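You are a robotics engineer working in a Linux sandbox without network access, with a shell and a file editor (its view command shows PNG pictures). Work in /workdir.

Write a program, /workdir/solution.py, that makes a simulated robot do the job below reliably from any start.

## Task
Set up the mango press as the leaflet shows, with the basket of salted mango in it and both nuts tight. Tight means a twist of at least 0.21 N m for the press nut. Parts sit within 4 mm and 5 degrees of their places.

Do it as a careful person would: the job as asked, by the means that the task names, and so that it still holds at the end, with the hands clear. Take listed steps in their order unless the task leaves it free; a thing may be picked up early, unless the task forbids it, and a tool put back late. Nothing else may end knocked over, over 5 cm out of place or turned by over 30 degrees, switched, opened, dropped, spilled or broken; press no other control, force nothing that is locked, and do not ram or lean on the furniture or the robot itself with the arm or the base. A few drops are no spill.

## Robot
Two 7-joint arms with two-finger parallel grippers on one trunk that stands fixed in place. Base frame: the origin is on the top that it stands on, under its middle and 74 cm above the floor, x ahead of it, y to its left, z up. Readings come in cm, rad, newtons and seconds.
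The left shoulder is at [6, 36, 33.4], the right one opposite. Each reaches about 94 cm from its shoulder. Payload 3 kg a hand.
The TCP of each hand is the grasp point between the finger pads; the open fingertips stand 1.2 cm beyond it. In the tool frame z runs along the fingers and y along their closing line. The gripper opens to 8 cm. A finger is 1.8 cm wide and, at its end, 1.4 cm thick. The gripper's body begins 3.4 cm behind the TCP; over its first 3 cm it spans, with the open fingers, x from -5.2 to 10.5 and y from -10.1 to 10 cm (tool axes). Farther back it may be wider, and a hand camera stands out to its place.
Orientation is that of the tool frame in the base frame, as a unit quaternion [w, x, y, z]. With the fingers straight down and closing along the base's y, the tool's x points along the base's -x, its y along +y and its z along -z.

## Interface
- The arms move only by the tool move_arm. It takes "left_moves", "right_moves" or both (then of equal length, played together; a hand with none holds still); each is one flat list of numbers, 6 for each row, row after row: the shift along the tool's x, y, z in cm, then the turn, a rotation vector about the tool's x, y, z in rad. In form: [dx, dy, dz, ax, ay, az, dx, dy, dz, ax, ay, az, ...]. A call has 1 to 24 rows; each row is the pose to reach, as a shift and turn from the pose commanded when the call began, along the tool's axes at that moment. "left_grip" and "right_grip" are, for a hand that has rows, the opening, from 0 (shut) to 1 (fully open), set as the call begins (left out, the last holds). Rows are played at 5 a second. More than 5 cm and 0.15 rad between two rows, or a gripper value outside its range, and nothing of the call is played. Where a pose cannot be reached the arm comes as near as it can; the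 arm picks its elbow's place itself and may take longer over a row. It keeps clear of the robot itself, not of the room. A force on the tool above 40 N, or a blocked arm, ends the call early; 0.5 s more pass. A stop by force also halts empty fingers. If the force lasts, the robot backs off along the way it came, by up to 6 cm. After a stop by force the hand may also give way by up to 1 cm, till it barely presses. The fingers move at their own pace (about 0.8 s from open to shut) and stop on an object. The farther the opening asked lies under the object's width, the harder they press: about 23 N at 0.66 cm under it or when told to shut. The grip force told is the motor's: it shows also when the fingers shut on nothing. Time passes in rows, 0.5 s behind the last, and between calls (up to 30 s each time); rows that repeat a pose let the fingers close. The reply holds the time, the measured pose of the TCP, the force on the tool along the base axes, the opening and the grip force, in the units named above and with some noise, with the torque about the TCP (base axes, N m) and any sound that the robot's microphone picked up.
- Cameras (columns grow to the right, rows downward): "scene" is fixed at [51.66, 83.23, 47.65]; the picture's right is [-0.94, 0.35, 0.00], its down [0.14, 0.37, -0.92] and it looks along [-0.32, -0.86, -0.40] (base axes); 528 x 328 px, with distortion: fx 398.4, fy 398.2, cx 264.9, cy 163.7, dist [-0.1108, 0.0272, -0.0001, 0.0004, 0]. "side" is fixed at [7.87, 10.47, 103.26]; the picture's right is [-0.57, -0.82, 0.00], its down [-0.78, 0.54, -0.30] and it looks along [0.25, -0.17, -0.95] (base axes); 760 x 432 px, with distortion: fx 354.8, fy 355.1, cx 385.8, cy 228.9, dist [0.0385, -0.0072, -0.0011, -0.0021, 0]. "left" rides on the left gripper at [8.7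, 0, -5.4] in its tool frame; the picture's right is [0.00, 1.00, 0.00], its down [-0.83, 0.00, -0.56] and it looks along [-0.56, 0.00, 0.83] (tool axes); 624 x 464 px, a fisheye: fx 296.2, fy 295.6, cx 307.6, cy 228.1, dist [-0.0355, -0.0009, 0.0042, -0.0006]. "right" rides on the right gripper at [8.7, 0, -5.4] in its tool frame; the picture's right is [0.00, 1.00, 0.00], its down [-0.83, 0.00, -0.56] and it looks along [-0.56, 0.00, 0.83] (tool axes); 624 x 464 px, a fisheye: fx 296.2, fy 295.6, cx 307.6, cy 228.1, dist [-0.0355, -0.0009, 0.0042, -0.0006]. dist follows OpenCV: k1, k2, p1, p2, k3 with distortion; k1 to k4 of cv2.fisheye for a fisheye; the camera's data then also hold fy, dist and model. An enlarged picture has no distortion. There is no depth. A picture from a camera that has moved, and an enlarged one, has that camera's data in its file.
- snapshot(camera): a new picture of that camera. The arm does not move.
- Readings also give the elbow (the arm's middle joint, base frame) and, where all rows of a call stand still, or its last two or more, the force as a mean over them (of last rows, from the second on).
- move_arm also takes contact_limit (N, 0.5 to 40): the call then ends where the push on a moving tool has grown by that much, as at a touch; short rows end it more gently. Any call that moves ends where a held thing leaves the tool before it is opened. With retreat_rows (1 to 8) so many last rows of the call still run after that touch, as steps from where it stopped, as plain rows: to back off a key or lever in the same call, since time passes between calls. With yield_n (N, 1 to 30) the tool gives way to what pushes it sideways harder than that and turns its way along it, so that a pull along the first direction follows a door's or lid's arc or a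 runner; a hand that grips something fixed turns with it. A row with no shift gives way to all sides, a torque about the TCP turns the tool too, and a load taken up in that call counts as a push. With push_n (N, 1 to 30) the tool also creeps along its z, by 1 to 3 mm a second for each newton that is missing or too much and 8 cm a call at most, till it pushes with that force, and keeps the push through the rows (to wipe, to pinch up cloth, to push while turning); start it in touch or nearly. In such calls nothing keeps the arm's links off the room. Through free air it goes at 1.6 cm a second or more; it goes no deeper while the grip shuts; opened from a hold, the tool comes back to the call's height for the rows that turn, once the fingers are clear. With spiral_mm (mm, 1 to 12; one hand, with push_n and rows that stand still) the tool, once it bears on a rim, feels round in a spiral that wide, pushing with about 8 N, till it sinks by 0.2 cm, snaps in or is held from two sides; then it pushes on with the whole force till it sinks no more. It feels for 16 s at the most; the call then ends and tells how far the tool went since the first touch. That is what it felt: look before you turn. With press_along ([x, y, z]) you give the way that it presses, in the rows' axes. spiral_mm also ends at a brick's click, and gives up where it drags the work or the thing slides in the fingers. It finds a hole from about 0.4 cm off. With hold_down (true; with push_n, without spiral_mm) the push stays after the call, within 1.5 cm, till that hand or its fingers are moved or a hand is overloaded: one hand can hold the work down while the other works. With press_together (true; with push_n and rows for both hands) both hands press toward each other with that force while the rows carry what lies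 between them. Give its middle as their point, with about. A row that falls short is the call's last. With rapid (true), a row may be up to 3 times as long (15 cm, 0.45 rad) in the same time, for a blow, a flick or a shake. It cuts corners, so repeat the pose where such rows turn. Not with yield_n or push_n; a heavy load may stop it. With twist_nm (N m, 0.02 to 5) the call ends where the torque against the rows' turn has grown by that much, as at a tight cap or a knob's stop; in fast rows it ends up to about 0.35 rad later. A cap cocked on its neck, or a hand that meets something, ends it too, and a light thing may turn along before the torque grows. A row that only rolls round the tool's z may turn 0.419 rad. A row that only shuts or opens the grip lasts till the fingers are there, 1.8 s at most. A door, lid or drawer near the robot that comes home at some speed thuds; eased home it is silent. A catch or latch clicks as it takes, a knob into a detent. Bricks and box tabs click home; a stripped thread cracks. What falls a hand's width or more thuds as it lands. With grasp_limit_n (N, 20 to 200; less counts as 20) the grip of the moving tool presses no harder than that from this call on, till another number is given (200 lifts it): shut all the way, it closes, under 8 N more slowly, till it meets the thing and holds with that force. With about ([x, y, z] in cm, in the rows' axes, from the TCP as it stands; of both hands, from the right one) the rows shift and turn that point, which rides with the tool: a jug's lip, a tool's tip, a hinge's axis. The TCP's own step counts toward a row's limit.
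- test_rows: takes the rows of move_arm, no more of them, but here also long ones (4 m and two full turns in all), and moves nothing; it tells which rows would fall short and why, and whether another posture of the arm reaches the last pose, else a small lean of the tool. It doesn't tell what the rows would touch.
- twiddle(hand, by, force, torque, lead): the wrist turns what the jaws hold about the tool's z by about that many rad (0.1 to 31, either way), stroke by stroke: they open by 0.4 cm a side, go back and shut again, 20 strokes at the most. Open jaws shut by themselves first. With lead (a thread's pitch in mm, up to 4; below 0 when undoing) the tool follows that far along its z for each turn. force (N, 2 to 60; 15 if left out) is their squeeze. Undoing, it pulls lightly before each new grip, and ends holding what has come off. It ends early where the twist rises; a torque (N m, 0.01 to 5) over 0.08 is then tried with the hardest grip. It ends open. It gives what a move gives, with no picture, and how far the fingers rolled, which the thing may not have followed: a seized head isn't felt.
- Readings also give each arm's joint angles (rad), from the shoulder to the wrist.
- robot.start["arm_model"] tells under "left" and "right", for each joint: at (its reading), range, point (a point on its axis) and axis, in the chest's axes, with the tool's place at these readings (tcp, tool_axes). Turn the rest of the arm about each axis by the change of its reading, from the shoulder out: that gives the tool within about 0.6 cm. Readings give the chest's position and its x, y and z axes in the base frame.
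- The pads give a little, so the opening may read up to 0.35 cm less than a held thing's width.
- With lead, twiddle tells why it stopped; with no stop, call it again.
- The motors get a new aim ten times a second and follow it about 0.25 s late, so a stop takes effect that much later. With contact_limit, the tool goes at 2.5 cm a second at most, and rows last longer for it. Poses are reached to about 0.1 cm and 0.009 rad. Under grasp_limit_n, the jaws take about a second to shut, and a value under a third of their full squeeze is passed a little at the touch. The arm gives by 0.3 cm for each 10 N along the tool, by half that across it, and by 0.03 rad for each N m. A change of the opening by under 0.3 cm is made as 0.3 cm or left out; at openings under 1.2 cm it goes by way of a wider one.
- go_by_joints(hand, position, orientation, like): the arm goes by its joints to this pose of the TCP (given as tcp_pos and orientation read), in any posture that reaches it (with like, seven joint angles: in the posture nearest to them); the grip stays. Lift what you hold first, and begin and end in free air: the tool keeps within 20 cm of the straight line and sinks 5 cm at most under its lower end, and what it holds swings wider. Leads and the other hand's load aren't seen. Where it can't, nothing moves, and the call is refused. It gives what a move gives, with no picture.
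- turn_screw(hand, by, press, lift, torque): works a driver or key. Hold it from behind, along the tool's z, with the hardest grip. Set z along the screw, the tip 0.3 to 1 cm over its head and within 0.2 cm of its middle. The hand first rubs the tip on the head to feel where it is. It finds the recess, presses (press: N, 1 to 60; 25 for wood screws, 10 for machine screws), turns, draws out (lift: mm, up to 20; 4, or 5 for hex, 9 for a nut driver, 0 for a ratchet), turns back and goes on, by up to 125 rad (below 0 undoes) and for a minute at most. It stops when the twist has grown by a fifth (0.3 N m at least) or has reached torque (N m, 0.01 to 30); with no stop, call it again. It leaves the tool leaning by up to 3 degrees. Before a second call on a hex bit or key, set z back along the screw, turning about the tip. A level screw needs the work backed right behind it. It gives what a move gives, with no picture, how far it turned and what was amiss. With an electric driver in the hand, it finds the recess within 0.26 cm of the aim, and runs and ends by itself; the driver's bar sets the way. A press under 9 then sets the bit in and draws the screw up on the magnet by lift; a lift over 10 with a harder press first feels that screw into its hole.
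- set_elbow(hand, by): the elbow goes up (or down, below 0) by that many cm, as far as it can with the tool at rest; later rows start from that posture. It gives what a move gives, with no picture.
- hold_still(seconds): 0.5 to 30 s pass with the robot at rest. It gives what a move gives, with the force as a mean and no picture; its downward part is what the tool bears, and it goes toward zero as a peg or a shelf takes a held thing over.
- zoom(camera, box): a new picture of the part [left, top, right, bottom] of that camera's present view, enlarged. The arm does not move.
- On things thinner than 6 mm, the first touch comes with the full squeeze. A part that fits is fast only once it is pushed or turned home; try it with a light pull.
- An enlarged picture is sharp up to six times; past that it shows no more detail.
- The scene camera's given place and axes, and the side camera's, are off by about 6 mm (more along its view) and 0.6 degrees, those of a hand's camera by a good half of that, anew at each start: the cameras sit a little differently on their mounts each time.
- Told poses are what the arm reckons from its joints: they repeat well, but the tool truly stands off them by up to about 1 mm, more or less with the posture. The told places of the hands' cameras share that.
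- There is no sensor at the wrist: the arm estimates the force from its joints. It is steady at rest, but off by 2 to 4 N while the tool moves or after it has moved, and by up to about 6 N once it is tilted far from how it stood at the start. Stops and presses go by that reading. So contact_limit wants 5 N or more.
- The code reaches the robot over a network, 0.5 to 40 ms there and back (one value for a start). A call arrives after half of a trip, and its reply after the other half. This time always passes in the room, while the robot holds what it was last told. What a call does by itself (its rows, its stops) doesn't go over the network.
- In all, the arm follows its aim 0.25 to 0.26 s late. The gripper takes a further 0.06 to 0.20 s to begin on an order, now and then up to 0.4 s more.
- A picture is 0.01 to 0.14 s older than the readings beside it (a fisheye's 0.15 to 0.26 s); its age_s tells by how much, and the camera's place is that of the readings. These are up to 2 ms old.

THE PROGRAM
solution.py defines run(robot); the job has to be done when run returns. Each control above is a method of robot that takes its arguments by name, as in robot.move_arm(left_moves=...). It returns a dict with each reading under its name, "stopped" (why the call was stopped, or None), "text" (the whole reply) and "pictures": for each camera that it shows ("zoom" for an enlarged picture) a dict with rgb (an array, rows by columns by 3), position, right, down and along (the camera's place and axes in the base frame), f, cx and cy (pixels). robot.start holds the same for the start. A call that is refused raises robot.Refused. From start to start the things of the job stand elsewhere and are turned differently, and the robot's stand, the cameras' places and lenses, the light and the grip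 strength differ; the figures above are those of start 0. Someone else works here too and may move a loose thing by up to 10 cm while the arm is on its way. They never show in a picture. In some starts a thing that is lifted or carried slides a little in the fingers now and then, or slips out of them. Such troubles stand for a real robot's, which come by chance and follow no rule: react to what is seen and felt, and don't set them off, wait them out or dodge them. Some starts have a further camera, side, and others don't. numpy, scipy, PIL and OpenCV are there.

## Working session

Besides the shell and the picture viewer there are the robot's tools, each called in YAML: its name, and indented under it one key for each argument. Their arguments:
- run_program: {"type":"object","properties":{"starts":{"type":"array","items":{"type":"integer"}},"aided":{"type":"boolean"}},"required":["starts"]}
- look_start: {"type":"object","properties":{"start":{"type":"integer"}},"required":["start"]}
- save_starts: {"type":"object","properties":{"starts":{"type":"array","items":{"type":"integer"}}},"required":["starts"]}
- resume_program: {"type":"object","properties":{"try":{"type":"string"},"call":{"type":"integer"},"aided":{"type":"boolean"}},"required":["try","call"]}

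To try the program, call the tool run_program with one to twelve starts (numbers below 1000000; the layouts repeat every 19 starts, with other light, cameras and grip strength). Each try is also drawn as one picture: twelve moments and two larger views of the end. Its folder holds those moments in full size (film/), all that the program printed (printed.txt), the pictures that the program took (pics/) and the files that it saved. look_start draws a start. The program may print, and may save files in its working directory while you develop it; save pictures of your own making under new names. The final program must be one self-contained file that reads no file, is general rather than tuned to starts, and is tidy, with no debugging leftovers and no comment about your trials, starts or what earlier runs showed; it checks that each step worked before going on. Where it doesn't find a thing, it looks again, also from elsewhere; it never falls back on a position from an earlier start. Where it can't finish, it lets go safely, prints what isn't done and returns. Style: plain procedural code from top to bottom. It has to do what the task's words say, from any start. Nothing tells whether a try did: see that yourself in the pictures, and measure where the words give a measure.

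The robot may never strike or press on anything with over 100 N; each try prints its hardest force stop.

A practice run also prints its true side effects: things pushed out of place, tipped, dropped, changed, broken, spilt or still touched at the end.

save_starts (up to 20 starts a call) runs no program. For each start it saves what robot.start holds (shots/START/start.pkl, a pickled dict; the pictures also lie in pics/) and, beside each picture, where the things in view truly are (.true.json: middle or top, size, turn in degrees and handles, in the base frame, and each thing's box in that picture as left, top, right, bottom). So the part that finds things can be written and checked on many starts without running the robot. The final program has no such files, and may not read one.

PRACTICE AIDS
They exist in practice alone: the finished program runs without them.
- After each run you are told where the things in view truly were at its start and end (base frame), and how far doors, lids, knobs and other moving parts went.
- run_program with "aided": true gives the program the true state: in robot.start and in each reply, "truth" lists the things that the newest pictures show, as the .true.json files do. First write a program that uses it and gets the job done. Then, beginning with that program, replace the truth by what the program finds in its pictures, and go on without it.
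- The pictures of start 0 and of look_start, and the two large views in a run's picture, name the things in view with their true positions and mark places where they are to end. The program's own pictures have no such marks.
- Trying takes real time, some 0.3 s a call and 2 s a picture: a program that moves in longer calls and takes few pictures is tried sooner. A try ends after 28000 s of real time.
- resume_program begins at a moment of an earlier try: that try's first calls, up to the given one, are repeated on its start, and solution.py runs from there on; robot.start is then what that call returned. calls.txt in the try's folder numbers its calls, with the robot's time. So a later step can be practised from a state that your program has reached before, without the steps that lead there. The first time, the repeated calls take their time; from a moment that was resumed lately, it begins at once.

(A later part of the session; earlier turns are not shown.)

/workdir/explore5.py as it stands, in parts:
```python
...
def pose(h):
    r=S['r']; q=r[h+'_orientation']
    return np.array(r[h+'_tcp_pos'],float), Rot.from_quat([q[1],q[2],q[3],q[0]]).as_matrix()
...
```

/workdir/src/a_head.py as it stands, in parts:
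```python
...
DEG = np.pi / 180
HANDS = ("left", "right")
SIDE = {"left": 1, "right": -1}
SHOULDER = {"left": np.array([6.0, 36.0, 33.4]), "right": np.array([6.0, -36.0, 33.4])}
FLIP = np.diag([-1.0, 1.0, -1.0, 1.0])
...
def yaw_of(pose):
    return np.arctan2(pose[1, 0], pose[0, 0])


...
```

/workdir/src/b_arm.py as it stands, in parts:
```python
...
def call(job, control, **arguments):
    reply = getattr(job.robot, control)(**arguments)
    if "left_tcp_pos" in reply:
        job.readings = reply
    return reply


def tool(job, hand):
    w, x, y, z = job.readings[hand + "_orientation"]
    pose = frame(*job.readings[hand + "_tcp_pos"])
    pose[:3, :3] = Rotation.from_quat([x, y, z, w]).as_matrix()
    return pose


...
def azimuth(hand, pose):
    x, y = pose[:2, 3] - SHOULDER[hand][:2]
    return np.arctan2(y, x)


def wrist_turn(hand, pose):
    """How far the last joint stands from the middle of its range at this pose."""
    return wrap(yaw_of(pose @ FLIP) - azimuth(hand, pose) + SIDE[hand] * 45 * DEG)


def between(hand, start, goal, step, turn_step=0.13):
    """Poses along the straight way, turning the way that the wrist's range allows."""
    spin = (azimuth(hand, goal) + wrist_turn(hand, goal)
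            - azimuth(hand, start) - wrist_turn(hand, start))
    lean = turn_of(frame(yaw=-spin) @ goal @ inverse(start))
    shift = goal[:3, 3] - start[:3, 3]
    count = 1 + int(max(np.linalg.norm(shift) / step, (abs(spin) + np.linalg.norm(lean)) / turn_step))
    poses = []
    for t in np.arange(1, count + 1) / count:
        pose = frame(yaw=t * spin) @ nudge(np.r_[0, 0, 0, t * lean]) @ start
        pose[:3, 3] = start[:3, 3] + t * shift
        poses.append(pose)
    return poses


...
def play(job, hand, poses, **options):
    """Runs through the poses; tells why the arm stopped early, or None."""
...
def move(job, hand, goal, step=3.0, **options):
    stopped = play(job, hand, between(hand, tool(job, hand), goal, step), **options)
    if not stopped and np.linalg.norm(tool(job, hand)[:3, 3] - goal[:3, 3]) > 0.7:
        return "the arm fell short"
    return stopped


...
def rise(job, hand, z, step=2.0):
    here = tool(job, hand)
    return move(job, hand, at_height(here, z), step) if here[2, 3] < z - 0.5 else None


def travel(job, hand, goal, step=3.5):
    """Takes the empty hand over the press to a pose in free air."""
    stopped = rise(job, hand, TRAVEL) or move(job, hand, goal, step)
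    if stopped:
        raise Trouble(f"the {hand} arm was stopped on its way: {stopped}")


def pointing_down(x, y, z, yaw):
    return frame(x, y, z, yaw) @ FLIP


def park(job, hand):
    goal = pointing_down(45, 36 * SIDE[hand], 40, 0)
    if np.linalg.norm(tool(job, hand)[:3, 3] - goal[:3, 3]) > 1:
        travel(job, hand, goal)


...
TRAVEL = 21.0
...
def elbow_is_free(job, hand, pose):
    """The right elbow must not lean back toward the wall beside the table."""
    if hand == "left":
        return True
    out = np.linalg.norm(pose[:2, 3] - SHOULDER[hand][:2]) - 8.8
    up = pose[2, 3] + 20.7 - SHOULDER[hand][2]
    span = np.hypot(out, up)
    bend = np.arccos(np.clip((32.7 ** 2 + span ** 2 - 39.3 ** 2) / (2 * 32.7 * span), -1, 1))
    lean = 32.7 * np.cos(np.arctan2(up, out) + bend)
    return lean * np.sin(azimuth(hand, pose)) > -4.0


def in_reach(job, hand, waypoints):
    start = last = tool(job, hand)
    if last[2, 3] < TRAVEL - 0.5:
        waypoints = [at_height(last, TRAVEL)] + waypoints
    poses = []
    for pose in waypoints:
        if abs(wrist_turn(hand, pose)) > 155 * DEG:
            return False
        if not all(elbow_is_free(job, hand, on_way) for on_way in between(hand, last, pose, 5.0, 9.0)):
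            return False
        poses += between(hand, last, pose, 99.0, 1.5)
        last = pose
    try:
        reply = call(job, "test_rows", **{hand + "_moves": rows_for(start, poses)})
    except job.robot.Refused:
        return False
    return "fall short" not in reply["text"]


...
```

```bash
cd /workdir && cut -c1-220 runs/013_start1/printed.txt | head -50; tail -8 runs/013_start1/calls.txt
```

```text
dish right grasp [33.8 20.3  2.9] 120 rest [27.9  3.3  5. ] 90 cost 5.5 room 1.5 t 3.1
   shut None 0.24 39.6 [-0.2, -0.8, 0.8] [27.8, -17.61, 49.28]
   dish_lifted in hand [ 0.13 -5.03  2.1 ] tilt 0 dyaw 149 open 0.24
   dish_over in hand [ 0.07 -4.98  2.48] tilt 0 dyaw 146 open 0.16
   dish_near in hand [ 0.09 -5.    2.51] tilt 1 dyaw 146 open 0.16
   insert stopped in row 8 (right hand): the force on the tool changed by as much as was asked; the commanded pose now lies on the row's line, as far along as the tool got err [-0.02  0.01 -0.05] [-2.4, 0.3, 2.8]
   dish_in in hand [ 0.07 -5.02  2.45] tilt 0 dyaw 146 open 0.16
   set [(array([0., 0., 0.]), 0)]
basket right grasp [ 39.8 -19.9   7.3] 15 rest [36.7  4.3  9.8] 105 cost 4.4 room 4.2 t 0.3
   shut None 0.32 40.1 [-1.7, 2.1, -0.6] [19.09, -35.8, 63.3]
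   basket_lifted in hand [-0.05  3.75  6.6 ] tilt 0 dyaw -105 open 0.32
   basket_over in hand [-0.05  3.85  6.59] tilt 0 dyaw -106 open 0.32
   basket_near in hand [-0.05  3.86  6.54] tilt 0 dyaw -105 open 0.32
   insert stopped in row 11 (right hand): the force on the tool changed by as much as was asked; the commanded pose now lies on the row's line, as far along as the tool got err [0.01 0.02 0.  ] [0.0, 0.3, -1.7]
   basket_in in hand [-0.05  3.74  6.54] tilt 0 dyaw -105 open 0.32
   set [(array([0., 0., 0.]), 0)]
plate right grasp [27.1 23.9  3.3] 120 rest [33.   3.3 11. ] 130 cost 3.8 room 1.9 t 0.3
   MOVED plate [27.1 23.9  0.8] -> [34.9 19.7  0.8] at plate_hover tcp [27.09 23.88  6.31]
plate right grasp [34.9 19.7  3.3] 105 rest [33.   3.3 11. ] 130 cost 4.8 room 1.3 t 0.3
   shut None 2.1 39.8 [1.1, -0.2, -1.1] [28.22, -18.21, 49.5]
   STOP carry stopped in row 6 (right hand): the held thing left the tool; the commanded pose is now the measured one [34.89 19.74 11.28] 0.0
[('plate', array([35.1, 19.7,  0.8]), 0)]
plate right grasp [35.1 19.7  3.3] 105 rest [33.   3.3 11. ] 130 cost 4.6 room 1.4 t 0.3
   shut None 2.1 40.0 [-0.4, 1.2, 0.3] [28.11, -18.23, 49.49]
   plate_lifted in hand [-0.    0.02  2.38] tilt 0 dyaw 81 open 2.1
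   plate_over in hand [0.01 0.05 2.46] tilt 0 dyaw 81 open 2.1
   plate_near in hand [0.06 0.03 2.4 ] tilt 0 dyaw 82 open 2.1
   insert stopped in row 14 (right hand): the force on the tool changed by as much as was asked; the commanded pose now lies on the row's line, as far along as the tool got err [ 0.03  0.   -0.08] [-0.3, 1.1, 2.1]
   plate_in in hand [-0.01  0.02  2.42] tilt 0 dyaw 81 open 2.1
   set [(array([0., 0., 0.]), 0)]
block right grasp [26.8 33.9  4.4] 150 rest [33.   3.3 12.9] 130 cost 5.4 room 4.9 t 1.4
   shut None 3.99 39.9 [-0.1, 1.2, 0.2] [25.11, -10.61, 41.11]
   block_lifted in hand [ 0.05 -0.08  3.66] tilt 0 dyaw -111 open 3.99
   block_over in hand [0.   0.02 3.66] tilt 0 dyaw -111 open 3.99
   block_near in hand [ 0.03 -0.02  3.59] tilt 0 dyaw -111 open 3.99
   insert stopped in row 16 (right hand): the force on the tool changed by as much as was asked; the commanded pose now lies on the row's line, as far along as the tool got err [0.01 0.   0.02] [-1.0, 0.5, 1.5]
   block_in in hand [ 0.   -0.    3.62] tilt 0 dyaw -111 open 3.99
   set [(array([0., 0., 0.]), 0)]
Traceback (most recent call last):
  File "solution.py", line 482, in run
    do_part(job,name,frame(z=PARTS[name].seat-BOARD_TOP))
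    ~~~~~~~^^^^^^^^^^^^^^^^^^^^^^^^^^^^^^^^^^^^^^^^^^^^^^
  File "solution.py", line 413, in do_part
    t0=time.time(); c=plan_carry(job,name,place,seat); h=c.hand
                      ~~~~~~~~~~^^^^^^^^^^^^^^^^^^^^^
  File "solution.py", line 350, in plan_carry
253 289.3 s move_arm
254 290.4 s hold_still
255 290.4 s snapshot
256 291.5 s move_arm
257 293.1 s move_arm
258 294.1 s hold_still
259 294.1 s snapshot
260 297.2 s move_arm
```

View /workdir/runs/013_start1/film.png

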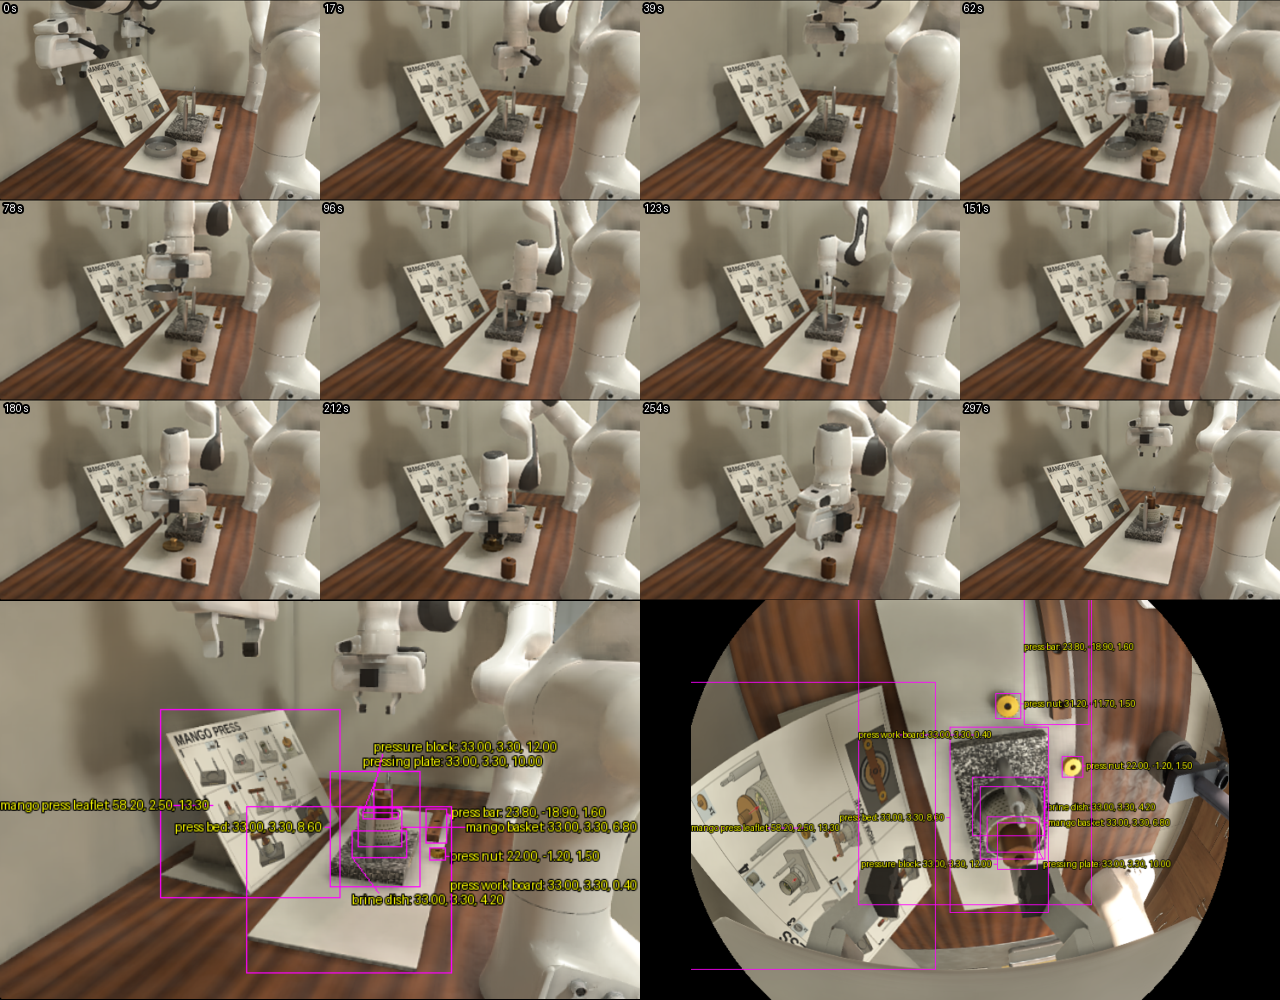

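```bash
cd /workdir/src && cat > t_elbow.py <<'EOF'
def show(job,h,tag):
    e=np.array(job.readings[h+'_elbow']); t=tool(job,h); az=azimuth(h,t); d=e[:2]-SHOULDER[h][:2]
    print(tag,np.round(t[:3,3],1),'yaw',round(yaw_of(t@FLIP)/DEG),'elbow',e,'along',round(d@[np.cos(az),np.sin(az)],1),'side',round(d@[-np.sin(az),np.cos(az)],1),'J',job.readings[h+'_joint angles'])
def slow(job,h,g,tag,n=3):
    P=between(h,tool(job,h),g,3.5)
    for i in range(0,len(P),n):
        s=play(job,h,P[i:i+n]); show(job,h,tag)
        if s: print(s); return
        if h=='right' and job.readings['right_elbow'][1]<-43:
            r=call(job,'set_elbow',hand=h,by=20); show(job,h,'   up'); print(r['text'].split('\n')[0][:200])
def run(robot):
    job=Record(robot=robot,readings=robot.start)
    for h in HANDS: rise(job,h,34,3.0)
    for h in HANDS: park(job,h); show(job,h,'park')
    h='right'
    for rep in range(2):
        slow(job,h,pointing_down(33,3.3,21,130*DEG),'bed',6)
        slow(job,h,pointing_down(26.8,33.9,21,150*DEG),'above')
        slow(job,h,pointing_down(26.8,33.9,9,150*DEG),'down')
        slow(job,h,pointing_down(26.8,33.9,22,150*DEG),'up')
        slow(job,h,pointing_down(33,3.3,22,130*DEG),'bed')
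        if rep: 
            r=call(job,'set_elbow',hand=h,by=20); show(job,h,'   up'); print(r['text'])
        slow(job,h,pointing_down(45,-36,40,0),'park',2)
EOF
cat a_head.py b_arm.py t_elbow.py > ../solution.py
```

```text
(no output)
```

run_program:
  starts: [1]

```text
start 1: the program ran to its end; ended at 60 s after 49 calls; force stops 0; side effects: none; picture: runs/014_start1/film.png
truly, at the start (base frame, cm): brine dish middle [38.2, 22.8, 2.1], turned -90.0 degrees; mango basket middle [38.8, -16.2, 4.3], turned -90.0 degrees; pressing plate middle [27.1, 23.9, 2.3], turned -175.0 degrees; pressure block middle [26.8, 33.9, 3.5], turned 39.0 degrees; press bar middle [23.8, -18.9, 1.6], turned -90.0 degrees; press nut middle [22.0, -1.2, 1.5], turned 27.0 degrees; press nut middle [31.2, -11.7, 1.5], turned -154.0 degrees; mango press leaflet middle [58.2, 2.5, 13.3], turned -95.0 degrees
truly, at the end (base frame, cm): brine dish middle [38.2, 22.8, 2.1], turned -90.0 degrees; mango basket middle [38.8, -16.2, 4.3], turned -90.0 degrees; pressing plate middle [27.1, 23.9, 2.3], turned -175.0 degrees; pressure block middle [26.8, 33.9, 3.5], turned 39.0 degrees; press bar middle [23.8, -18.9, 1.6], turned -90.0 degrees; press nut middle [22.0, -1.2, 1.5], turned 27.0 degrees; press nut middle [31.2, -11.7, 1.5], turned -154.0 degrees
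ed [28.9 23.8 22. ] yaw 143 elbow [ 17.28 -19.2   59.  ] along 19.7 side -4.5 J [0.803, 0.431, 0.447, 1.824, -0.225, 0.939, -1.15]
bed [30.9 13.4 22. ] yaw 137 elbow [ 13.89 -25.29  63.21] along 13.1 side -2.2 J [0.66, 0.175, 0.45, 2.178, -0.099, 0.806, -1.211]
bed [33.   3.3 22. ] yaw 130 elbow [  9.31 -30.02  65.29] along 6.8 side 0.7 J [0.567, -0.051, 0.403, 2.443, 0.026, 0.742, -1.328]
   up [33.   3.3 22. ] yaw 130 elbow [  9.31 -30.02  65.29] along 6.8 side 0.7 J [0.567, -0.051, 0.403, 2.443, 0.026, 0.742, -1.319]
time_s: 50.7
left_tcp_pos: [45.0, 36.02, 39.99]
left_orientation: [0.0, 0.0, 1.0, 0.0]
left_wrist_force: [-0.4, 0.5, 0.1]
left_wrist_torque: [0.18, 0.05, 0.03]
left_opening: 8.0
left_gripper_force: 0.0
left_joint angles: [-0.031, -0.531, 0.026, 2.417, 0.014, 1.253, -0.012]
left_elbow: [-2.8, 35.49, 64.79]
right_tcp_pos: [33.02, 3.32, 21.98]
right_orientation: [-0.001, 0.906, -0.423, 0.001]
right_wrist_force: [0.5, 1.1, 1.7]
right_wrist_torque: [-0.12, 0.2, -0.01]
right_opening: 8.0
right_gripper_force: 0.2
right_joint angles: [0.567, -0.051, 0.403, 2.443, 0.026, 0.742, -1.319]
right_elbow: [9.31, -30.02, 65.29]
right hand out of reach, approached as far as the arm can: row 1
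chest position: [-0.0, 0.01, 33.39]
chest axes: [[1.0, 0.0, 0.0], [0.0, 1.0, 0.0], [0.0, 0.0, 1.0]]
park [34.4 -1.1 24. ] yaw 116 elbow [  6.5 -32.3  65.9] along 3.2 side 1.9 J [0.527, -0.169, 0.361, 2.51, 0.089, 0.794, -1.201]
park [35.8 -5.4 26. ] yaw 101 elbow [  3.7 -34.2  65.9] along -0.3 side 2.9 J [0.475, -0.279, 0.328, 2.564, 0.106, 0.84, -1.04]
park [36.9 -9.9 28. ] yaw 87 elbow [  1.1 -35.7  65.7] along -3.5 side 3.4 J [0.415, -0.38, 0.283, 2.601, 0.136, 0.913, -0.916]
park [ 38.4 -14.1  30. ] yaw 72 elbow [ -1.01 -36.3   65.3 ] along -6.0 side 3.7 J [0.34, -0.456, 0.248, 2.609, 0.129, 0.981, -0.773]
park [ 39.7 -18.6  32. ] yaw 58 elbow [ -2.78 -36.5   64.91] along -8.0 side 3.6 J [0.253, -0.518, 0.215, 2.608, 0.117, 1.045, -0.627]
park [ 40.9 -22.8  34. ] yaw 43 elbow [ -4.   -36.09  64.51] along -9.4 side 3.4 J [0.164, -0.559, 0.18, 2.588, 0.106, 1.107, -0.487]
park [ 42.4 -27.3  36. ] yaw 28 elbow [ -4.3  -35.49  64.42] along -9.9 side 2.9 J [0.066, -0.571, 0.148, 2.545, 0.089, 1.162, -0.34]
park [ 43.6 -31.6  38. ] yaw 15 elbow [ -3.9  -34.72  64.49] along -9.7 side 2.4 J [-0.024, -0.564, 0.124, 2.492, 0.066, 1.21, -0.199]
park [ 45.1 -36.   40. ] yaw 0 elbow [ -2.61 -34.19  64.88] along -8.6 side 1.8 J [-0.115, -0.525, 0.096, 2.41, 0.054, 1.264, -0.051]
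```

```bash
cd /workdir && cut -c1-200 runs/014_start1/printed.txt
```

```text
park [45.  36.  39.9] yaw 0 elbow [-2.9  35.51 64.81] along -8.9 side -0.5 J [-0.031, -0.532, 0.026, 2.423, 0.014, 1.25, -0.012]
park [ 45. -36.  40.] yaw 0 elbow [ -2.79 -36.89  64.78] along -8.8 side -0.9 J [0.058, -0.531, -0.047, 2.419, -0.026, 1.253, 0.023]
bed [ 41.  -23.   33.6] yaw 43 elbow [ -2.92 -38.8   64.71] along -9.3 side 0.5 J [0.328, -0.546, 0.024, 2.594, 0.017, 1.094, -0.414]
bed [37.  -9.8 27.3] yaw 87 elbow [  2.91 -36.99  65.92] along -3.0 side 1.2 J [0.593, -0.351, 0.11, 2.606, 0.044, 0.888, -0.843]
bed [33.   3.4 21.1] yaw 130 elbow [ 10.   -29.79  65.19] along 7.4 side 0.2 J [0.764, -0.028, 0.206, 2.45, 0.002, 0.717, -1.304]
above [31.  13.6 21.1] yaw 137 elbow [ 13.5  -24.5   63.03] along 13.6 side -1.5 J [0.831, 0.183, 0.278, 2.18, -0.072, 0.784, -1.23]
above [28.9 23.7 21. ] yaw 144 elbow [ 16.1  -18.51  59.11] along 19.9 side -3.2 J [0.92, 0.421, 0.314, 1.843, -0.166, 0.902, -1.196]
above [26.8 33.9 21. ] yaw 150 elbow [ 16.81 -11.6   52.3 ] along 26.5 side -3.4 J [1.065, 0.709, 0.295, 1.375, -0.216, 1.093, -1.222]
down [26.8 33.9 12.1] yaw 150 elbow [ 18.39 -10.01  48.81] along 28.4 side -4.5 J [1.03, 0.836, 0.333, 1.41, -0.305, 0.942, -1.175]
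down [26.8 34.   9. ] yaw 150 elbow [18.8 -9.2 47. ] along 29.3 side -4.6 J [1.037, 0.897, 0.325, 1.382, -0.318, 0.922, -1.18]
up [26.8 33.8 18.7] yaw 150 elbow [ 17.9  -11.59  51.5 ] along 26.8 side -4.4 J [1.009, 0.742, 0.367, 1.398, -0.284, 1.051, -1.187]
up [26.9 33.9 22. ] yaw 150 elbow [ 17.6  -11.99  52.31] along 26.3 side -4.2 J [1.005, 0.712, 0.379, 1.361, -0.272, 1.119, -1.204]
bed [28.8 23.8 22. ] yaw 143 elbow [ 16.72 -19.01  59.11] along 19.7 side -4.0 J [0.848, 0.421, 0.396, 1.827, -0.195, 0.934, -1.169]
bed [31.  13.5 21.9] yaw 137 elbow [ 13.69 -25.08  63.2 ] along 13.2 side -1.9 J [0.716, 0.173, 0.391, 2.176, -0.086, 0.803, -1.225]
bed [33.   3.3 22.1] yaw 130 elbow [  9.4 -30.1  65.4] along 6.8 side 0.5 J [0.628, -0.051, 0.342, 2.442, 0.019, 0.745, -1.316]
park [34.3 -1.  24.1] yaw 116 elbow [  6.69 -32.6   65.9 ] along 3.1 side 1.6 J [0.588, -0.168, 0.305, 2.51, 0.065, 0.792, -1.178]
park [35.7 -5.4 26.1] yaw 101 elbow [  3.99 -34.6   65.99] along -0.4 side 2.4 J [0.532, -0.278, 0.271, 2.56, 0.086, 0.853, -1.026]
park [37.  -9.8 28.1] yaw 87 elbow [  1.4  -36.2   65.69] along -3.6 side 2.8 J [0.471, -0.377, 0.227, 2.599, 0.11, 0.908, -0.901]
park [ 38.3 -14.1  30. ] yaw 72 elbow [ -0.6 -36.9  65.4] along -6.0 side 3.0 J [0.391, -0.45, 0.202, 2.606, 0.096, 0.984, -0.742]
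park [ 39.7 -18.5  32.1] yaw 58 elbow [ -2.5  -37.19  64.9 ] along -8.1 side 2.9 J [0.305, -0.513, 0.166, 2.606, 0.091, 1.049, -0.606]
park [ 41.1 -22.9  34. ] yaw 43 elbow [ -3.6  -37.01  64.59] along -9.3 side 2.4 J [0.213, -0.55, 0.131, 2.583, 0.08, 1.108, -0.468]
park [ 42.4 -27.2  36. ] yaw 29 elbow [ -4.1 -36.3  64.5] along -9.9 side 2.1 J [0.119, -0.567, 0.105, 2.546, 0.061, 1.159, -0.325]
park [ 43.7 -31.6  38.1] yaw 14 elbow [ -3.91 -35.59  64.49] along -9.8 side 1.6 J [0.024, -0.562, 0.077, 2.491, 0.047, 1.21, -0.178]
park [ 45.  -35.9  40. ] yaw 0 elbow [ -2.81 -35.    64.79] along -8.8 side 1.0 J [-0.065, -0.529, 0.056, 2.416, 0.028, 1.258, -0.024]
bed [ 41.1 -23.   33.6] yaw 43 elbow [ -3.4  -36.9   64.69] along -9.1 side 2.4 J [0.215, -0.545, 0.131, 2.588, 0.07, 1.101, -0.457]
bed [36.8 -9.8 27.3] yaw 87 elbow [  1.91 -36.1   65.82] along -3.2 side 2.6 J [0.485, -0.363, 0.218, 2.608, 0.096, 0.894, -0.888]
bed [33.   3.4 21. ] yaw 130 elbow [ 10.02 -29.7   65.2 ] along 7.5 side 0.3 J [0.646, -0.026, 0.325, 2.45, 0.002, 0.714, -1.306]
above [31.  13.6 21.1] yaw 136 elbow [ 14.1  -24.71  62.9 ] along 13.7 side -2.1 J [0.724, 0.194, 0.387, 2.173, -0.106, 0.796, -1.203]
above [28.9 23.7 21.1] yaw 144 elbow [ 17.21 -18.89  58.89] along 20.0 side -4.3 J [0.829, 0.433, 0.414, 1.841, -0.213, 0.904, -1.168]
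above [26.8 33.8 21. ] yaw 150 elbow [ 18.01 -12.1   52.1 ] along 26.3 side -4.7 J [0.981, 0.724, 0.41, 1.379, -0.305, 1.098, -1.178]
down [26.8 33.9 12. ] yaw 150 elbow [ 19.   -10.18  48.59] along 28.5 side -5.1 J [0.998, 0.846, 0.377, 1.407, -0.349, 0.951, -1.154]
down [26.8 33.9  9. ] yaw 150 elbow [19.3  -9.41 47.01] along 29.3 side -5.2 J [1.005, 0.902, 0.368, 1.388, -0.361, 0.923, -1.159]
up [26.8 33.8 18.7] yaw 150 elbow [ 18.4  -11.7   51.29] along 26.8 side -5.0 J [0.977, 0.752, 0.412, 1.395, -0.323, 1.056, -1.168]
up [26.8 33.8 22. ] yaw 150 elbow [ 18.2  -12.21  52.2 ] along 26.3 side -4.9 J [0.97, 0.721, 0.428, 1.361, -0.302, 1.127, -1.183]
bed [28.9 23.8 22. ] yaw 143 elbow [ 17.28 -19.2   59.  ] along 19.7 side -4.5 J [0.803, 0.431, 0.447, 1.824, -0.225, 0.939, -1.15]
bed [30.9 13.4 22. ] yaw 137 elbow [ 13.89 -25.29  63.21] along 13.1 side -2.2 J [0.66, 0.175, 0.45, 2.178, -0.099, 0.806, -1.211]
bed [33.   3.3 22. ] yaw 130 elbow [  9.31 -30.02  65.29] along 6.8 side 0.7 J [0.567, -0.051, 0.403, 2.443, 0.026, 0.742, -1.328]
   up [33.   3.3 22. ] yaw 130 elbow [  9.31 -30.02  65.29] along 6.8 side 0.7 J [0.567, -0.051, 0.403, 2.443, 0.026, 0.742, -1.319]
time_s: 50.7
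left_tcp_pos: [45.0, 36.02, 39.99]
left_orientation: [0.0, 0.0, 1.0, 0.0]
left_wrist_force: [-0.4, 0.5, 0.1]
left_wrist_torque: [0.18, 0.05, 0.03]
left_opening: 8.0
left_gripper_force: 0.0
left_joint angles: [-0.031, -0.531, 0.026, 2.417, 0.014, 1.253, -0.012]
left_elbow: [-2.8, 35.49, 64.79]
right_tcp_pos: [33.02, 3.32, 21.98]
right_orientation: [-0.001, 0.906, -0.423, 0.001]
right_wrist_force: [0.5, 1.1, 1.7]
right_wrist_torque: [-0.12, 0.2, -0.01]
right_opening: 8.0
right_gripper_force: 0.2
right_joint angles: [0.567, -0.051, 0.403, 2.443, 0.026, 0.742, -1.319]
right_elbow: [9.31, -30.02, 65.29]
right hand out of reach, approached as far as the arm can: row 1
chest position: [-0.0, 0.01, 33.39]
chest axes: [[1.0, 0.0, 0.0], [0.0, 1.0, 0.0], [0.0, 0.0, 1.0]]
park [34.4 -1.1 24. ] yaw 116 elbow [  6.5 -32.3  65.9] along 3.2 side 1.9 J [0.527, -0.169, 0.361, 2.51, 0.089, 0.794, -1.201]
park [35.8 -5.4 26. ] yaw 101 elbow [  3.7 -34.2  65.9] along -0.3 side 2.9 J [0.475, -0.279, 0.328, 2.564, 0.106, 0.84, -1.04]
park [36.9 -9.9 28. ] yaw 87 elbow [  1.1 -35.7  65.7] along -3.5 side 3.4 J [0.415, -0.38, 0.283, 2.601, 0.136, 0.913, -0.916]
park [ 38.4 -14.1  30. ] yaw 72 elbow [ -1.01 -36.3   65.3 ] along -6.0 side 3.7 J [0.34, -0.456, 0.248, 2.609, 0.129, 0.981, -0.773]
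park [ 39.7 -18.6  32. ] yaw 58 elbow [ -2.78 -36.5   64.91] along -8.0 side 3.6 J [0.253, -0.518, 0.215, 2.608, 0.117, 1.045, -0.627]
park [ 40.9 -22.8  34. ] yaw 43 elbow [ -4.   -36.09  64.51] along -9.4 side 3.4 J [0.164, -0.559, 0.18, 2.588, 0.106, 1.107, -0.487]
park [ 42.4 -27.3  36. ] yaw 28 elbow [ -4.3  -35.49  64.42] along -9.9 side 2.9 J [0.066, -0.571, 0.148, 2.545, 0.089, 1.162, -0.34]
park [ 43.6 -31.6  38. ] yaw 15 elbow [ -3.9  -34.72  64.49] along -9.7 side 2.4 J [-0.024, -0.564, 0.124, 2.492, 0.066, 1.21, -0.199]
park [ 45.1 -36.   40. ] yaw 0 elbow [ -2.61 -34.19  64.88] along -8.6 side 1.8 J [-0.115, -0.525, 0.096, 2.41, 0.054, 1.264, -0.051]
```

```bash
cd /workdir/src && python - <<'EOF'
s=open('t_elbow.py').read()
s=s[:s.index('def run')]+'''def run(robot):
    job=Record(robot=robot,readings=robot.start)
    h='right'
    call(job,'hold_still',seconds=0.5); show(job,h,'now'); show(job,'left','left')
    slow(job,h,pointing_down(45,-36,40,0),'park',1)
'''
open('t_elbow2.py','w').write(s)
EOF
cat a_head.py b_arm.py t_elbow2.py > ../solution.py
```

```text
(no output)
```

resume_program:
  try: "013_start1"
  call: 259
  aided: true

```text
start 1: the program ran to its end; ended at 322 s after 33 calls; force stops 0; side effects: none; picture: runs/015_start1/film.png
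truly, at the start (base frame, cm): brine dish middle [38.2, 22.8, 2.1], turned -90.0 degrees; mango basket middle [38.8, -16.2, 4.3], turned -90.0 degrees; pressing plate middle [27.1, 23.9, 2.3], turned -175.0 degrees; pressure block middle [26.8, 33.9, 3.5], turned 39.0 degrees; press bar middle [23.8, -18.9, 1.6], turned -90.0 degrees; press nut middle [22.0, -1.2, 1.5], turned 27.0 degrees; press nut middle [31.2, -11.7, 1.5], turned -154.0 degrees; mango press leaflet middle [58.2, 2.5, 13.3], turned -95.0 degrees
truly, at the end (base frame, cm): brine dish middle [33.0, 3.3, 4.2], turned -124.0 degrees; mango basket middle [33.0, 3.3, 6.8], turned 0.0 degrees; pressing plate middle [33.0, 3.3, 10.0], turned -149.0 degrees; pressure block middle [33.0, 3.3, 12.0], turned 19.0 degrees; press bar middle [23.8, -18.9, 1.6], turned -90.0 degrees; press nut middle [22.0, -1.2, 1.5], turned 27.0 degrees; press nut middle [31.2, -11.7, 1.5], turned -154.0 degrees
 along -7.8 side -7.8 J [-2.199, 0.557, 2.7, 2.613, -0.255, 1.056, -0.323]
   up [ 39.7 -18.5  31.6] yaw 58 elbow [  1.28 -43.9   64.68] along -7.8 side -4.8 J [-2.365, 0.522, 2.857, 2.615, -0.157, 1.038, -0.403]
time_s: 309.1
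park [ 40.3 -20.8  32.6] yaw 50 elbow [  1.   -45.69  64.19] along -8.5 side -6.8 J [-2.325, 0.567, 2.77, 2.604, -0.223, 1.084, -0.274]
   up [ 40.3 -20.8  32.6] yaw 50 elbow [  1.   -45.6   64.19] along -8.5 side -6.8 J [-2.327, 0.565, 2.772, 2.604, -0.225, 1.084, -0.276]
time_s: 310.6
park [ 41.  -22.9  33.7] yaw 43 elbow [  0.7 -46.9  63.7] along -8.8 side -8.3 J [-2.309, 0.6, 2.71, 2.585, -0.267, 1.127, -0.171]
   up [ 41.  -22.8  33.7] yaw 43 elbow [ -0.5  -44.31  64.3 ] along -9.0 side -5.5 J [-2.463, 0.567, 2.85, 2.588, -0.178, 1.11, -0.248]
time_s: 312.4
park [ 41.6 -25.1  34.7] yaw 36 elbow [ -0.7  -45.78  63.8 ] along -9.3 side -7.4 J [-2.428, 0.6, 2.765, 2.569, -0.225, 1.148, -0.14]
   up [ 41.6 -25.1  34.7] yaw 36 elbow [ -0.7  -45.78  63.8 ] along -9.3 side -7.4 J [-2.428, 0.599, 2.765, 2.567, -0.225, 1.15, -0.14]
time_s: 314.0
park [ 42.4 -27.2  35.8] yaw 28 elbow [ -0.61 -47.5   63.31] along -9.1 side -9.6 J [-2.377, 0.632, 2.677, 2.541, -0.286, 1.192, -0.009]
   up [ 42.4 -27.2  35.8] yaw 28 elbow [ -1.4  -45.3   63.78] along -9.4 side -7.3 J [-2.492, 0.602, 2.777, 2.545, -0.223, 1.176, -0.066]
time_s: 315.7
park [ 43.  -29.5  36.8] yaw 22 elbow [ -1.41 -46.89  63.31] along -9.2 side -9.4 J [-2.443, 0.63, 2.686, 2.515, -0.272, 1.218, 0.038]
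   up [ 43.  -29.5  36.8] yaw 22 elbow [ -1.93 -45.1   63.79] along -9.4 side -7.6 J [-2.541, 0.606, 2.77, 2.519, -0.218, 1.204, -0.012]
time_s: 317.4
park [ 43.7 -31.6  38. ] yaw 14 elbow [ -1.89 -46.1   63.38] along -9.0 side -9.1 J [-2.51, 0.621, 2.702, 2.484, -0.267, 1.243, 0.105]
   up [ 43.7 -31.7  37.9] yaw 14 elbow [ -2.4  -43.99  63.89] along -9.3 side -7.0 J [-2.627, 0.593, 2.8, 2.487, -0.204, 1.227, 0.045]
time_s: 319.1
park [ 44.3 -33.8  38.9] yaw 7 elbow [ -2.3  -44.8   63.79] along -8.8 side -8.3 J [-2.602, 0.6, 2.733, 2.452, -0.232, 1.258, 0.143]
   up [ 44.3 -33.8  38.9] yaw 7 elbow [ -2.69 -42.29  64.2 ] along -9.0 side -5.8 J [-2.74, 0.572, 2.848, 2.456, -0.162, 1.244, 0.077]
time_s: 320.8
park [ 45. -36.  40.] yaw 0 elbow [ -2.29 -43.41  64.1 ] along -8.3 side -7.4 J [-2.693, 0.574, 2.766, 2.412, -0.211, 1.278, 0.195]
   up [ 45. -36.  40.] yaw 0 elbow [ -2.3  -43.29  64.1 ] along -8.3 side -7.3 J [-2.695, 0.572, 2.768, 2.412, -0.211, 1.278, 0.194]
time_s: 322.4
```

```bash
cd /workdir && cut -c1-200 runs/015_start1/printed.txt | grep -v time_s | head -20
```

```text
now [33.   3.3 21. ] yaw 130 elbow [ 17.2 -34.6  64. ] along 7.5 side -8.4 J [-0.688, 0.269, 1.649, 2.435, -0.393, 0.771, -1.014]
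left [45.1 36.1 39.9] yaw 0 elbow [-2.59 31.11 64.51] along -8.6 side -4.9 J [-0.309, -0.548, 0.258, 2.417, 0.145, 1.26, -0.133]
park [33.6  1.1 22.1] yaw 123 elbow [ 17.17 -37.29  64.11] along 5.6 side -9.7 J [-0.902, 0.319, 1.827, 2.471, -0.44, 0.803, -0.894]
park [34.4 -1.  23.1] yaw 115 elbow [ 17.3  -40.    63.78] along 4.0 side -11.3 J [-1.044, 0.382, 1.927, 2.498, -0.48, 0.846, -0.764]
park [35.1 -3.3 24.2] yaw 108 elbow [ 17.  -42.8  63.4] along 2.2 side -12.7 J [-1.166, 0.449, 2.011, 2.522, -0.525, 0.892, -0.656]
park [35.7 -5.4 25.2] yaw 101 elbow [ 16.4  -45.01  63.02] along 0.8 side -13.7 J [-1.265, 0.501, 2.077, 2.541, -0.553, 0.941, -0.546]
   up [35.7 -5.3 25.2] yaw 101 elbow [  9.7  -39.19  65.68] along 0.3 side -4.9 J [-1.785, 0.29, 2.587, 2.564, -0.211, 0.841, -0.806]
park [36.3 -7.6 26.3] yaw 94 elbow [  9.69 -42.    65.3 ] along -1.4 side -6.9 J [-1.768, 0.37, 2.519, 2.585, -0.269, 0.883, -0.682]
park [37.  -9.8 27.4] yaw 87 elbow [  9.41 -44.5   64.81] along -2.9 side -8.7 J [-1.773, 0.442, 2.482, 2.597, -0.337, 0.932, -0.55]
   up [37.  -9.8 27.3] yaw 87 elbow [  7.8  -42.61  65.3 ] along -2.9 side -6.2 J [-1.93, 0.398, 2.637, 2.599, -0.244, 0.911, -0.623]
park [ 37.8 -12.   28.5] yaw 79 elbow [  7.6  -45.29  64.68] along -4.3 side -8.4 J [-1.904, 0.473, 2.562, 2.606, -0.309, 0.962, -0.497]
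   up [ 37.7 -12.   28.4] yaw 79 elbow [  6.11 -43.39  65.2 ] along -4.4 side -6.0 J [-2.051, 0.436, 2.705, 2.611, -0.225, 0.944, -0.562]
park [ 38.3 -14.2  29.4] yaw 72 elbow [  5.4 -45.2  64.7] along -5.6 side -7.3 J [-2.063, 0.489, 2.667, 2.618, -0.255, 0.981, -0.457]
   up [ 38.3 -14.2  29.4] yaw 72 elbow [  3.61 -42.89  65.19] along -5.8 side -4.4 J [-2.243, 0.457, 2.841, 2.62, -0.154, 0.967, -0.539]
park [ 39.  -16.3  30.5] yaw 65 elbow [  3.01 -44.3   64.89] along -6.8 side -5.6 J [-2.246, 0.501, 2.796, 2.618, -0.192, 1.009, -0.436]
   up [ 39.  -16.3  30.5] yaw 65 elbow [  2.99 -44.19  64.93] along -6.8 side -5.5 J [-2.246, 0.499, 2.798, 2.616, -0.194, 1.009, -0.438]
park [ 39.6 -18.5  31.6] yaw 58 elbow [  2.72 -46.49  64.2 ] along -7.8 side -7.8 J [-2.199, 0.557, 2.7, 2.613, -0.255, 1.056, -0.323]
   up [ 39.7 -18.5  31.6] yaw 58 elbow [  1.28 -43.9   64.68] along -7.8 side -4.8 J [-2.365, 0.522, 2.857, 2.615, -0.157, 1.038, -0.403]
park [ 40.3 -20.8  32.6] yaw 50 elbow [  1.   -45.69  64.19] along -8.5 side -6.8 J [-2.325, 0.567, 2.77, 2.604, -0.223, 1.084, -0.274]
   up [ 40.3 -20.8  32.6] yaw 50 elbow [  1.   -45.6   64.19] along -8.5 side -6.8 J [-2.327, 0.565, 2.772, 2.604, -0.225, 1.084, -0.276]
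```

```bash
cd /workdir/src && python - <<'EOF'
s=open('b_arm.py').read()
s=s.replace('''def between(hand''','''def upright_joints(hand, pose):
    """The joint angles that reach this pose with the elbow straight up."""
    out = np.linalg.norm(pose[:2, 3] - SHOULDER[hand][:2]) - 8.8
    up = pose[2, 3] + 20.7 - SHOULDER[hand][2]
    span = np.hypot(out, up)
    lean = np.arctan2(out, up) - np.arccos(np.clip((span ** 2 - 476) / (65.4 * span), -1, 1))
    bend = np.arccos(np.clip((span ** 2 - 2614) / 2570, -1, 1))
    shoulder, elbow = lean - 0.255, bend + 0.467
    return [-SIDE[hand] * azimuth(hand, pose), shoulder, 0.0, elbow, 0.0, np.pi - shoulder - elbow,
            SIDE[hand] * wrist_turn(hand, pose) - 45 * DEG]


def between(hand''')
s=s.replace('''def travel(job, hand, goal, step=3.5):
    """Takes the empty hand over the press to a pose in free air."""
    stopped = rise(job, hand, TRAVEL) or move(job, hand, goal, step)
''','''def straighten_elbow(job, hand):
    """An elbow that has swung aside would swing out farther as the arm draws back."""
    if abs(job.readings[hand + "_joint angles"][2]) < 0.5:
        return None
    stopped = rise(job, hand, TRAVEL + 6)
    if stopped:
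        return stopped
    here = {"position": job.readings[hand + "_tcp_pos"], "orientation": job.readings[hand + "_orientation"]}
    like = [float(angle) for angle in upright_joints(hand, tool(job, hand))]
    try:
        return call(job, "go_by_joints", hand=hand, like=like, **here)["stopped"]
    except job.robot.Refused:
        return call(job, "set_elbow", hand=hand, by=20)["stopped"]


def travel(job, hand, goal, step=3.5):
    """Takes the empty hand over the press to a pose in free air."""
    stopped = rise(job, hand, TRAVEL) or straighten_elbow(job, hand) or move(job, hand, goal, step)
''')
a=s.index('    if hand == "left":\n        return True'); b=s.index('def in_reach')
s=s[:a]+'''    lean = 32.7 * np.sin(upright_joints(hand, pose)[1] + 0.255)
    return hand == "left" or lean * np.sin(azimuth(hand, pose)) > -4.0


'''+s[b:]
open('b_arm.py','w').write(s)
s=open('t_elbow2.py').read()
s=s.replace("    slow(job,h,pointing_down(45,-36,40,0),'park',1)","    print(np.round(upright_joints(h,tool(job,h)),2),np.round(upright_joints('left',tool(job,'left')),2))\n    print(straighten_elbow(job,h)); show(job,h,'reset'); print(job.readings['text'])\n    slow(job,h,pointing_down(45,-36,40,0),'park',3)")
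open('t_elbow2.py','w').write(s)
EOF
cat a_head.py b_arm.py t_elbow2.py > ../solution.py
```

```text
(no output)
```

resume_program:
  try: "013_start1"
  call: 259
  aided: true

```text
start 1: the program ran to its end; ended at 307 s after 9 calls; force stops 0; side effects: none; picture: runs/016_start1/film.png
truly, at the start (base frame, cm): brine dish middle [38.2, 22.8, 2.1], turned -90.0 degrees; mango basket middle [38.8, -16.2, 4.3], turned -90.0 degrees; pressing plate middle [27.1, 23.9, 2.3], turned -175.0 degrees; pressure block middle [26.8, 33.9, 3.5], turned 39.0 degrees; press bar middle [23.8, -18.9, 1.6], turned -90.0 degrees; press nut middle [22.0, -1.2, 1.5], turned 27.0 degrees; press nut middle [31.2, -11.7, 1.5], turned -154.0 degrees; mango press leaflet middle [58.2, 2.5, 13.3], turned -95.0 degrees
truly, at the end (base frame, cm): brine dish middle [33.0, 3.3, 4.2], turned -124.0 degrees; mango basket middle [33.0, 3.3, 6.8], turned 0.0 degrees; pressing plate middle [33.0, 3.3, 10.0], turned -149.0 degrees; pressure block middle [33.0, 3.3, 12.0], turned 19.0 degrees; press bar middle [23.8, -18.9, 1.6], turned -90.0 degrees; press nut middle [22.0, -1.2, 1.5], turned 27.0 degrees; press nut middle [31.2, -11.7, 1.5], turned -154.0 degrees
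now [33.   3.3 21. ] yaw 130 elbow [ 17.2  -34.62  63.99] along 7.5 side -8.4 J [-0.688, 0.269, 1.649, 2.435, -0.393, 0.771, -1.014]
left [45.1 36.1 39.9] yaw 0 elbow [-2.61 31.1  64.49] along -8.6 side -4.9 J [-0.309, -0.548, 0.258, 2.417, 0.145, 1.26, -0.133]
[ 0.97 -0.03  0.    2.45  0.    0.72 -1.3 ] [-0.   -0.53  0.    2.42  0.    1.25 -0.  ]
None
reset [33.1  3.3 27.1] yaw 130 elbow [  8.29 -32.7   65.79] along 4.0 side -0.0 J [0.969, -0.131, 0.0, 2.391, -0.009, 0.881, -1.29]
time_s: 300.4
left_tcp_pos: [45.07, 36.09, 39.89]
left_orientation: [0.001, -0.001, 1.0, -0.002]
left_wrist_force: [0.7, 0.0, -0.2]
left_wrist_torque: [0.16, -0.09, 0.03]
left_opening: 8.0
left_gripper_force: 0.3
left_joint angles: [-0.309, -0.548, 0.258, 2.417, 0.145, 1.26, -0.133]
left_elbow: [-2.59, 31.11, 64.51]
right_tcp_pos: [33.1, 3.3, 27.09]
right_orientation: [0.001, 0.906, -0.424, 0.004]
right_wrist_force: [1.4, 0.5, -0.7]
right_wrist_torque: [0.08, 0.01, 0.01]
right_opening: 5.19
right_gripper_force: 0.1
right_joint angles: [0.969, -0.131, 0.0, 2.391, -0.009, 0.881, -1.29]
right_elbow: [8.29, -32.7, 65.79]
chest position: [-0.0, 0.01, 33.39]
chest axes: [[1.0, 0.0, 0.0], [0.0, 1.0, 0.0], [0.0, 0.0, 1.0]]
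park [35.  -3.3 29.1] yaw 108 elbow [  5.7  -36.81  66.1 ] along -0.8 side -0.3 J [0.874, -0.281, -0.031, 2.489, -0.005, 0.934, -1.04]
park [37.1 -9.8 31.4] yaw 87 elbow [  2.69 -39.69  65.7 ] along -4.9 side -0.7 J [0.757, -0.408, -0.051, 2.541, -0.031, 1.011, -0.787]
park [ 39.  -16.3  33.6] yaw 65 elbow [ -0.21 -41.7   65.01] along -8.3 side -1.7 J [0.644, -0.511, -0.099, 2.567, -0.058, 1.086, -0.546]
park [ 41.1 -22.8  35.8] yaw 43 elbow [ -2.11 -41.6   64.5 ] along -9.6 side -2.4 J [0.501, -0.559, -0.127, 2.543, -0.073, 1.161, -0.332]
park [ 43.  -29.5  37.8] yaw 22 elbow [ -3.3  -40.8   64.29] along -10.0 side -3.1 J [0.354, -0.576, -0.155, 2.503, -0.093, 1.211, -0.12]
park [ 45.  -36.   40.1] yaw 0 elbow [ -2.71 -39.51  64.7 ] along -8.7 side -3.5 J [0.222, -0.539, -0.187, 2.414, -0.099, 1.26, 0.087]
```

```bash
cd /workdir && cut -c1-200 runs/016_start1/printed.txt | head -5
```

```text
now [33.   3.3 21. ] yaw 130 elbow [ 17.2  -34.62  63.99] along 7.5 side -8.4 J [-0.688, 0.269, 1.649, 2.435, -0.393, 0.771, -1.014]
left [45.1 36.1 39.9] yaw 0 elbow [-2.61 31.1  64.49] along -8.6 side -4.9 J [-0.309, -0.548, 0.258, 2.417, 0.145, 1.26, -0.133]
[ 0.97 -0.03  0.    2.45  0.    0.72 -1.3 ] [-0.   -0.53  0.    2.42  0.    1.25 -0.  ]
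None
reset [33.1  3.3 27.1] yaw 130 elbow [  8.29 -32.7   65.79] along 4.0 side -0.0 J [0.969, -0.131, 0.0, 2.391, -0.009, 0.881, -1.29]
```

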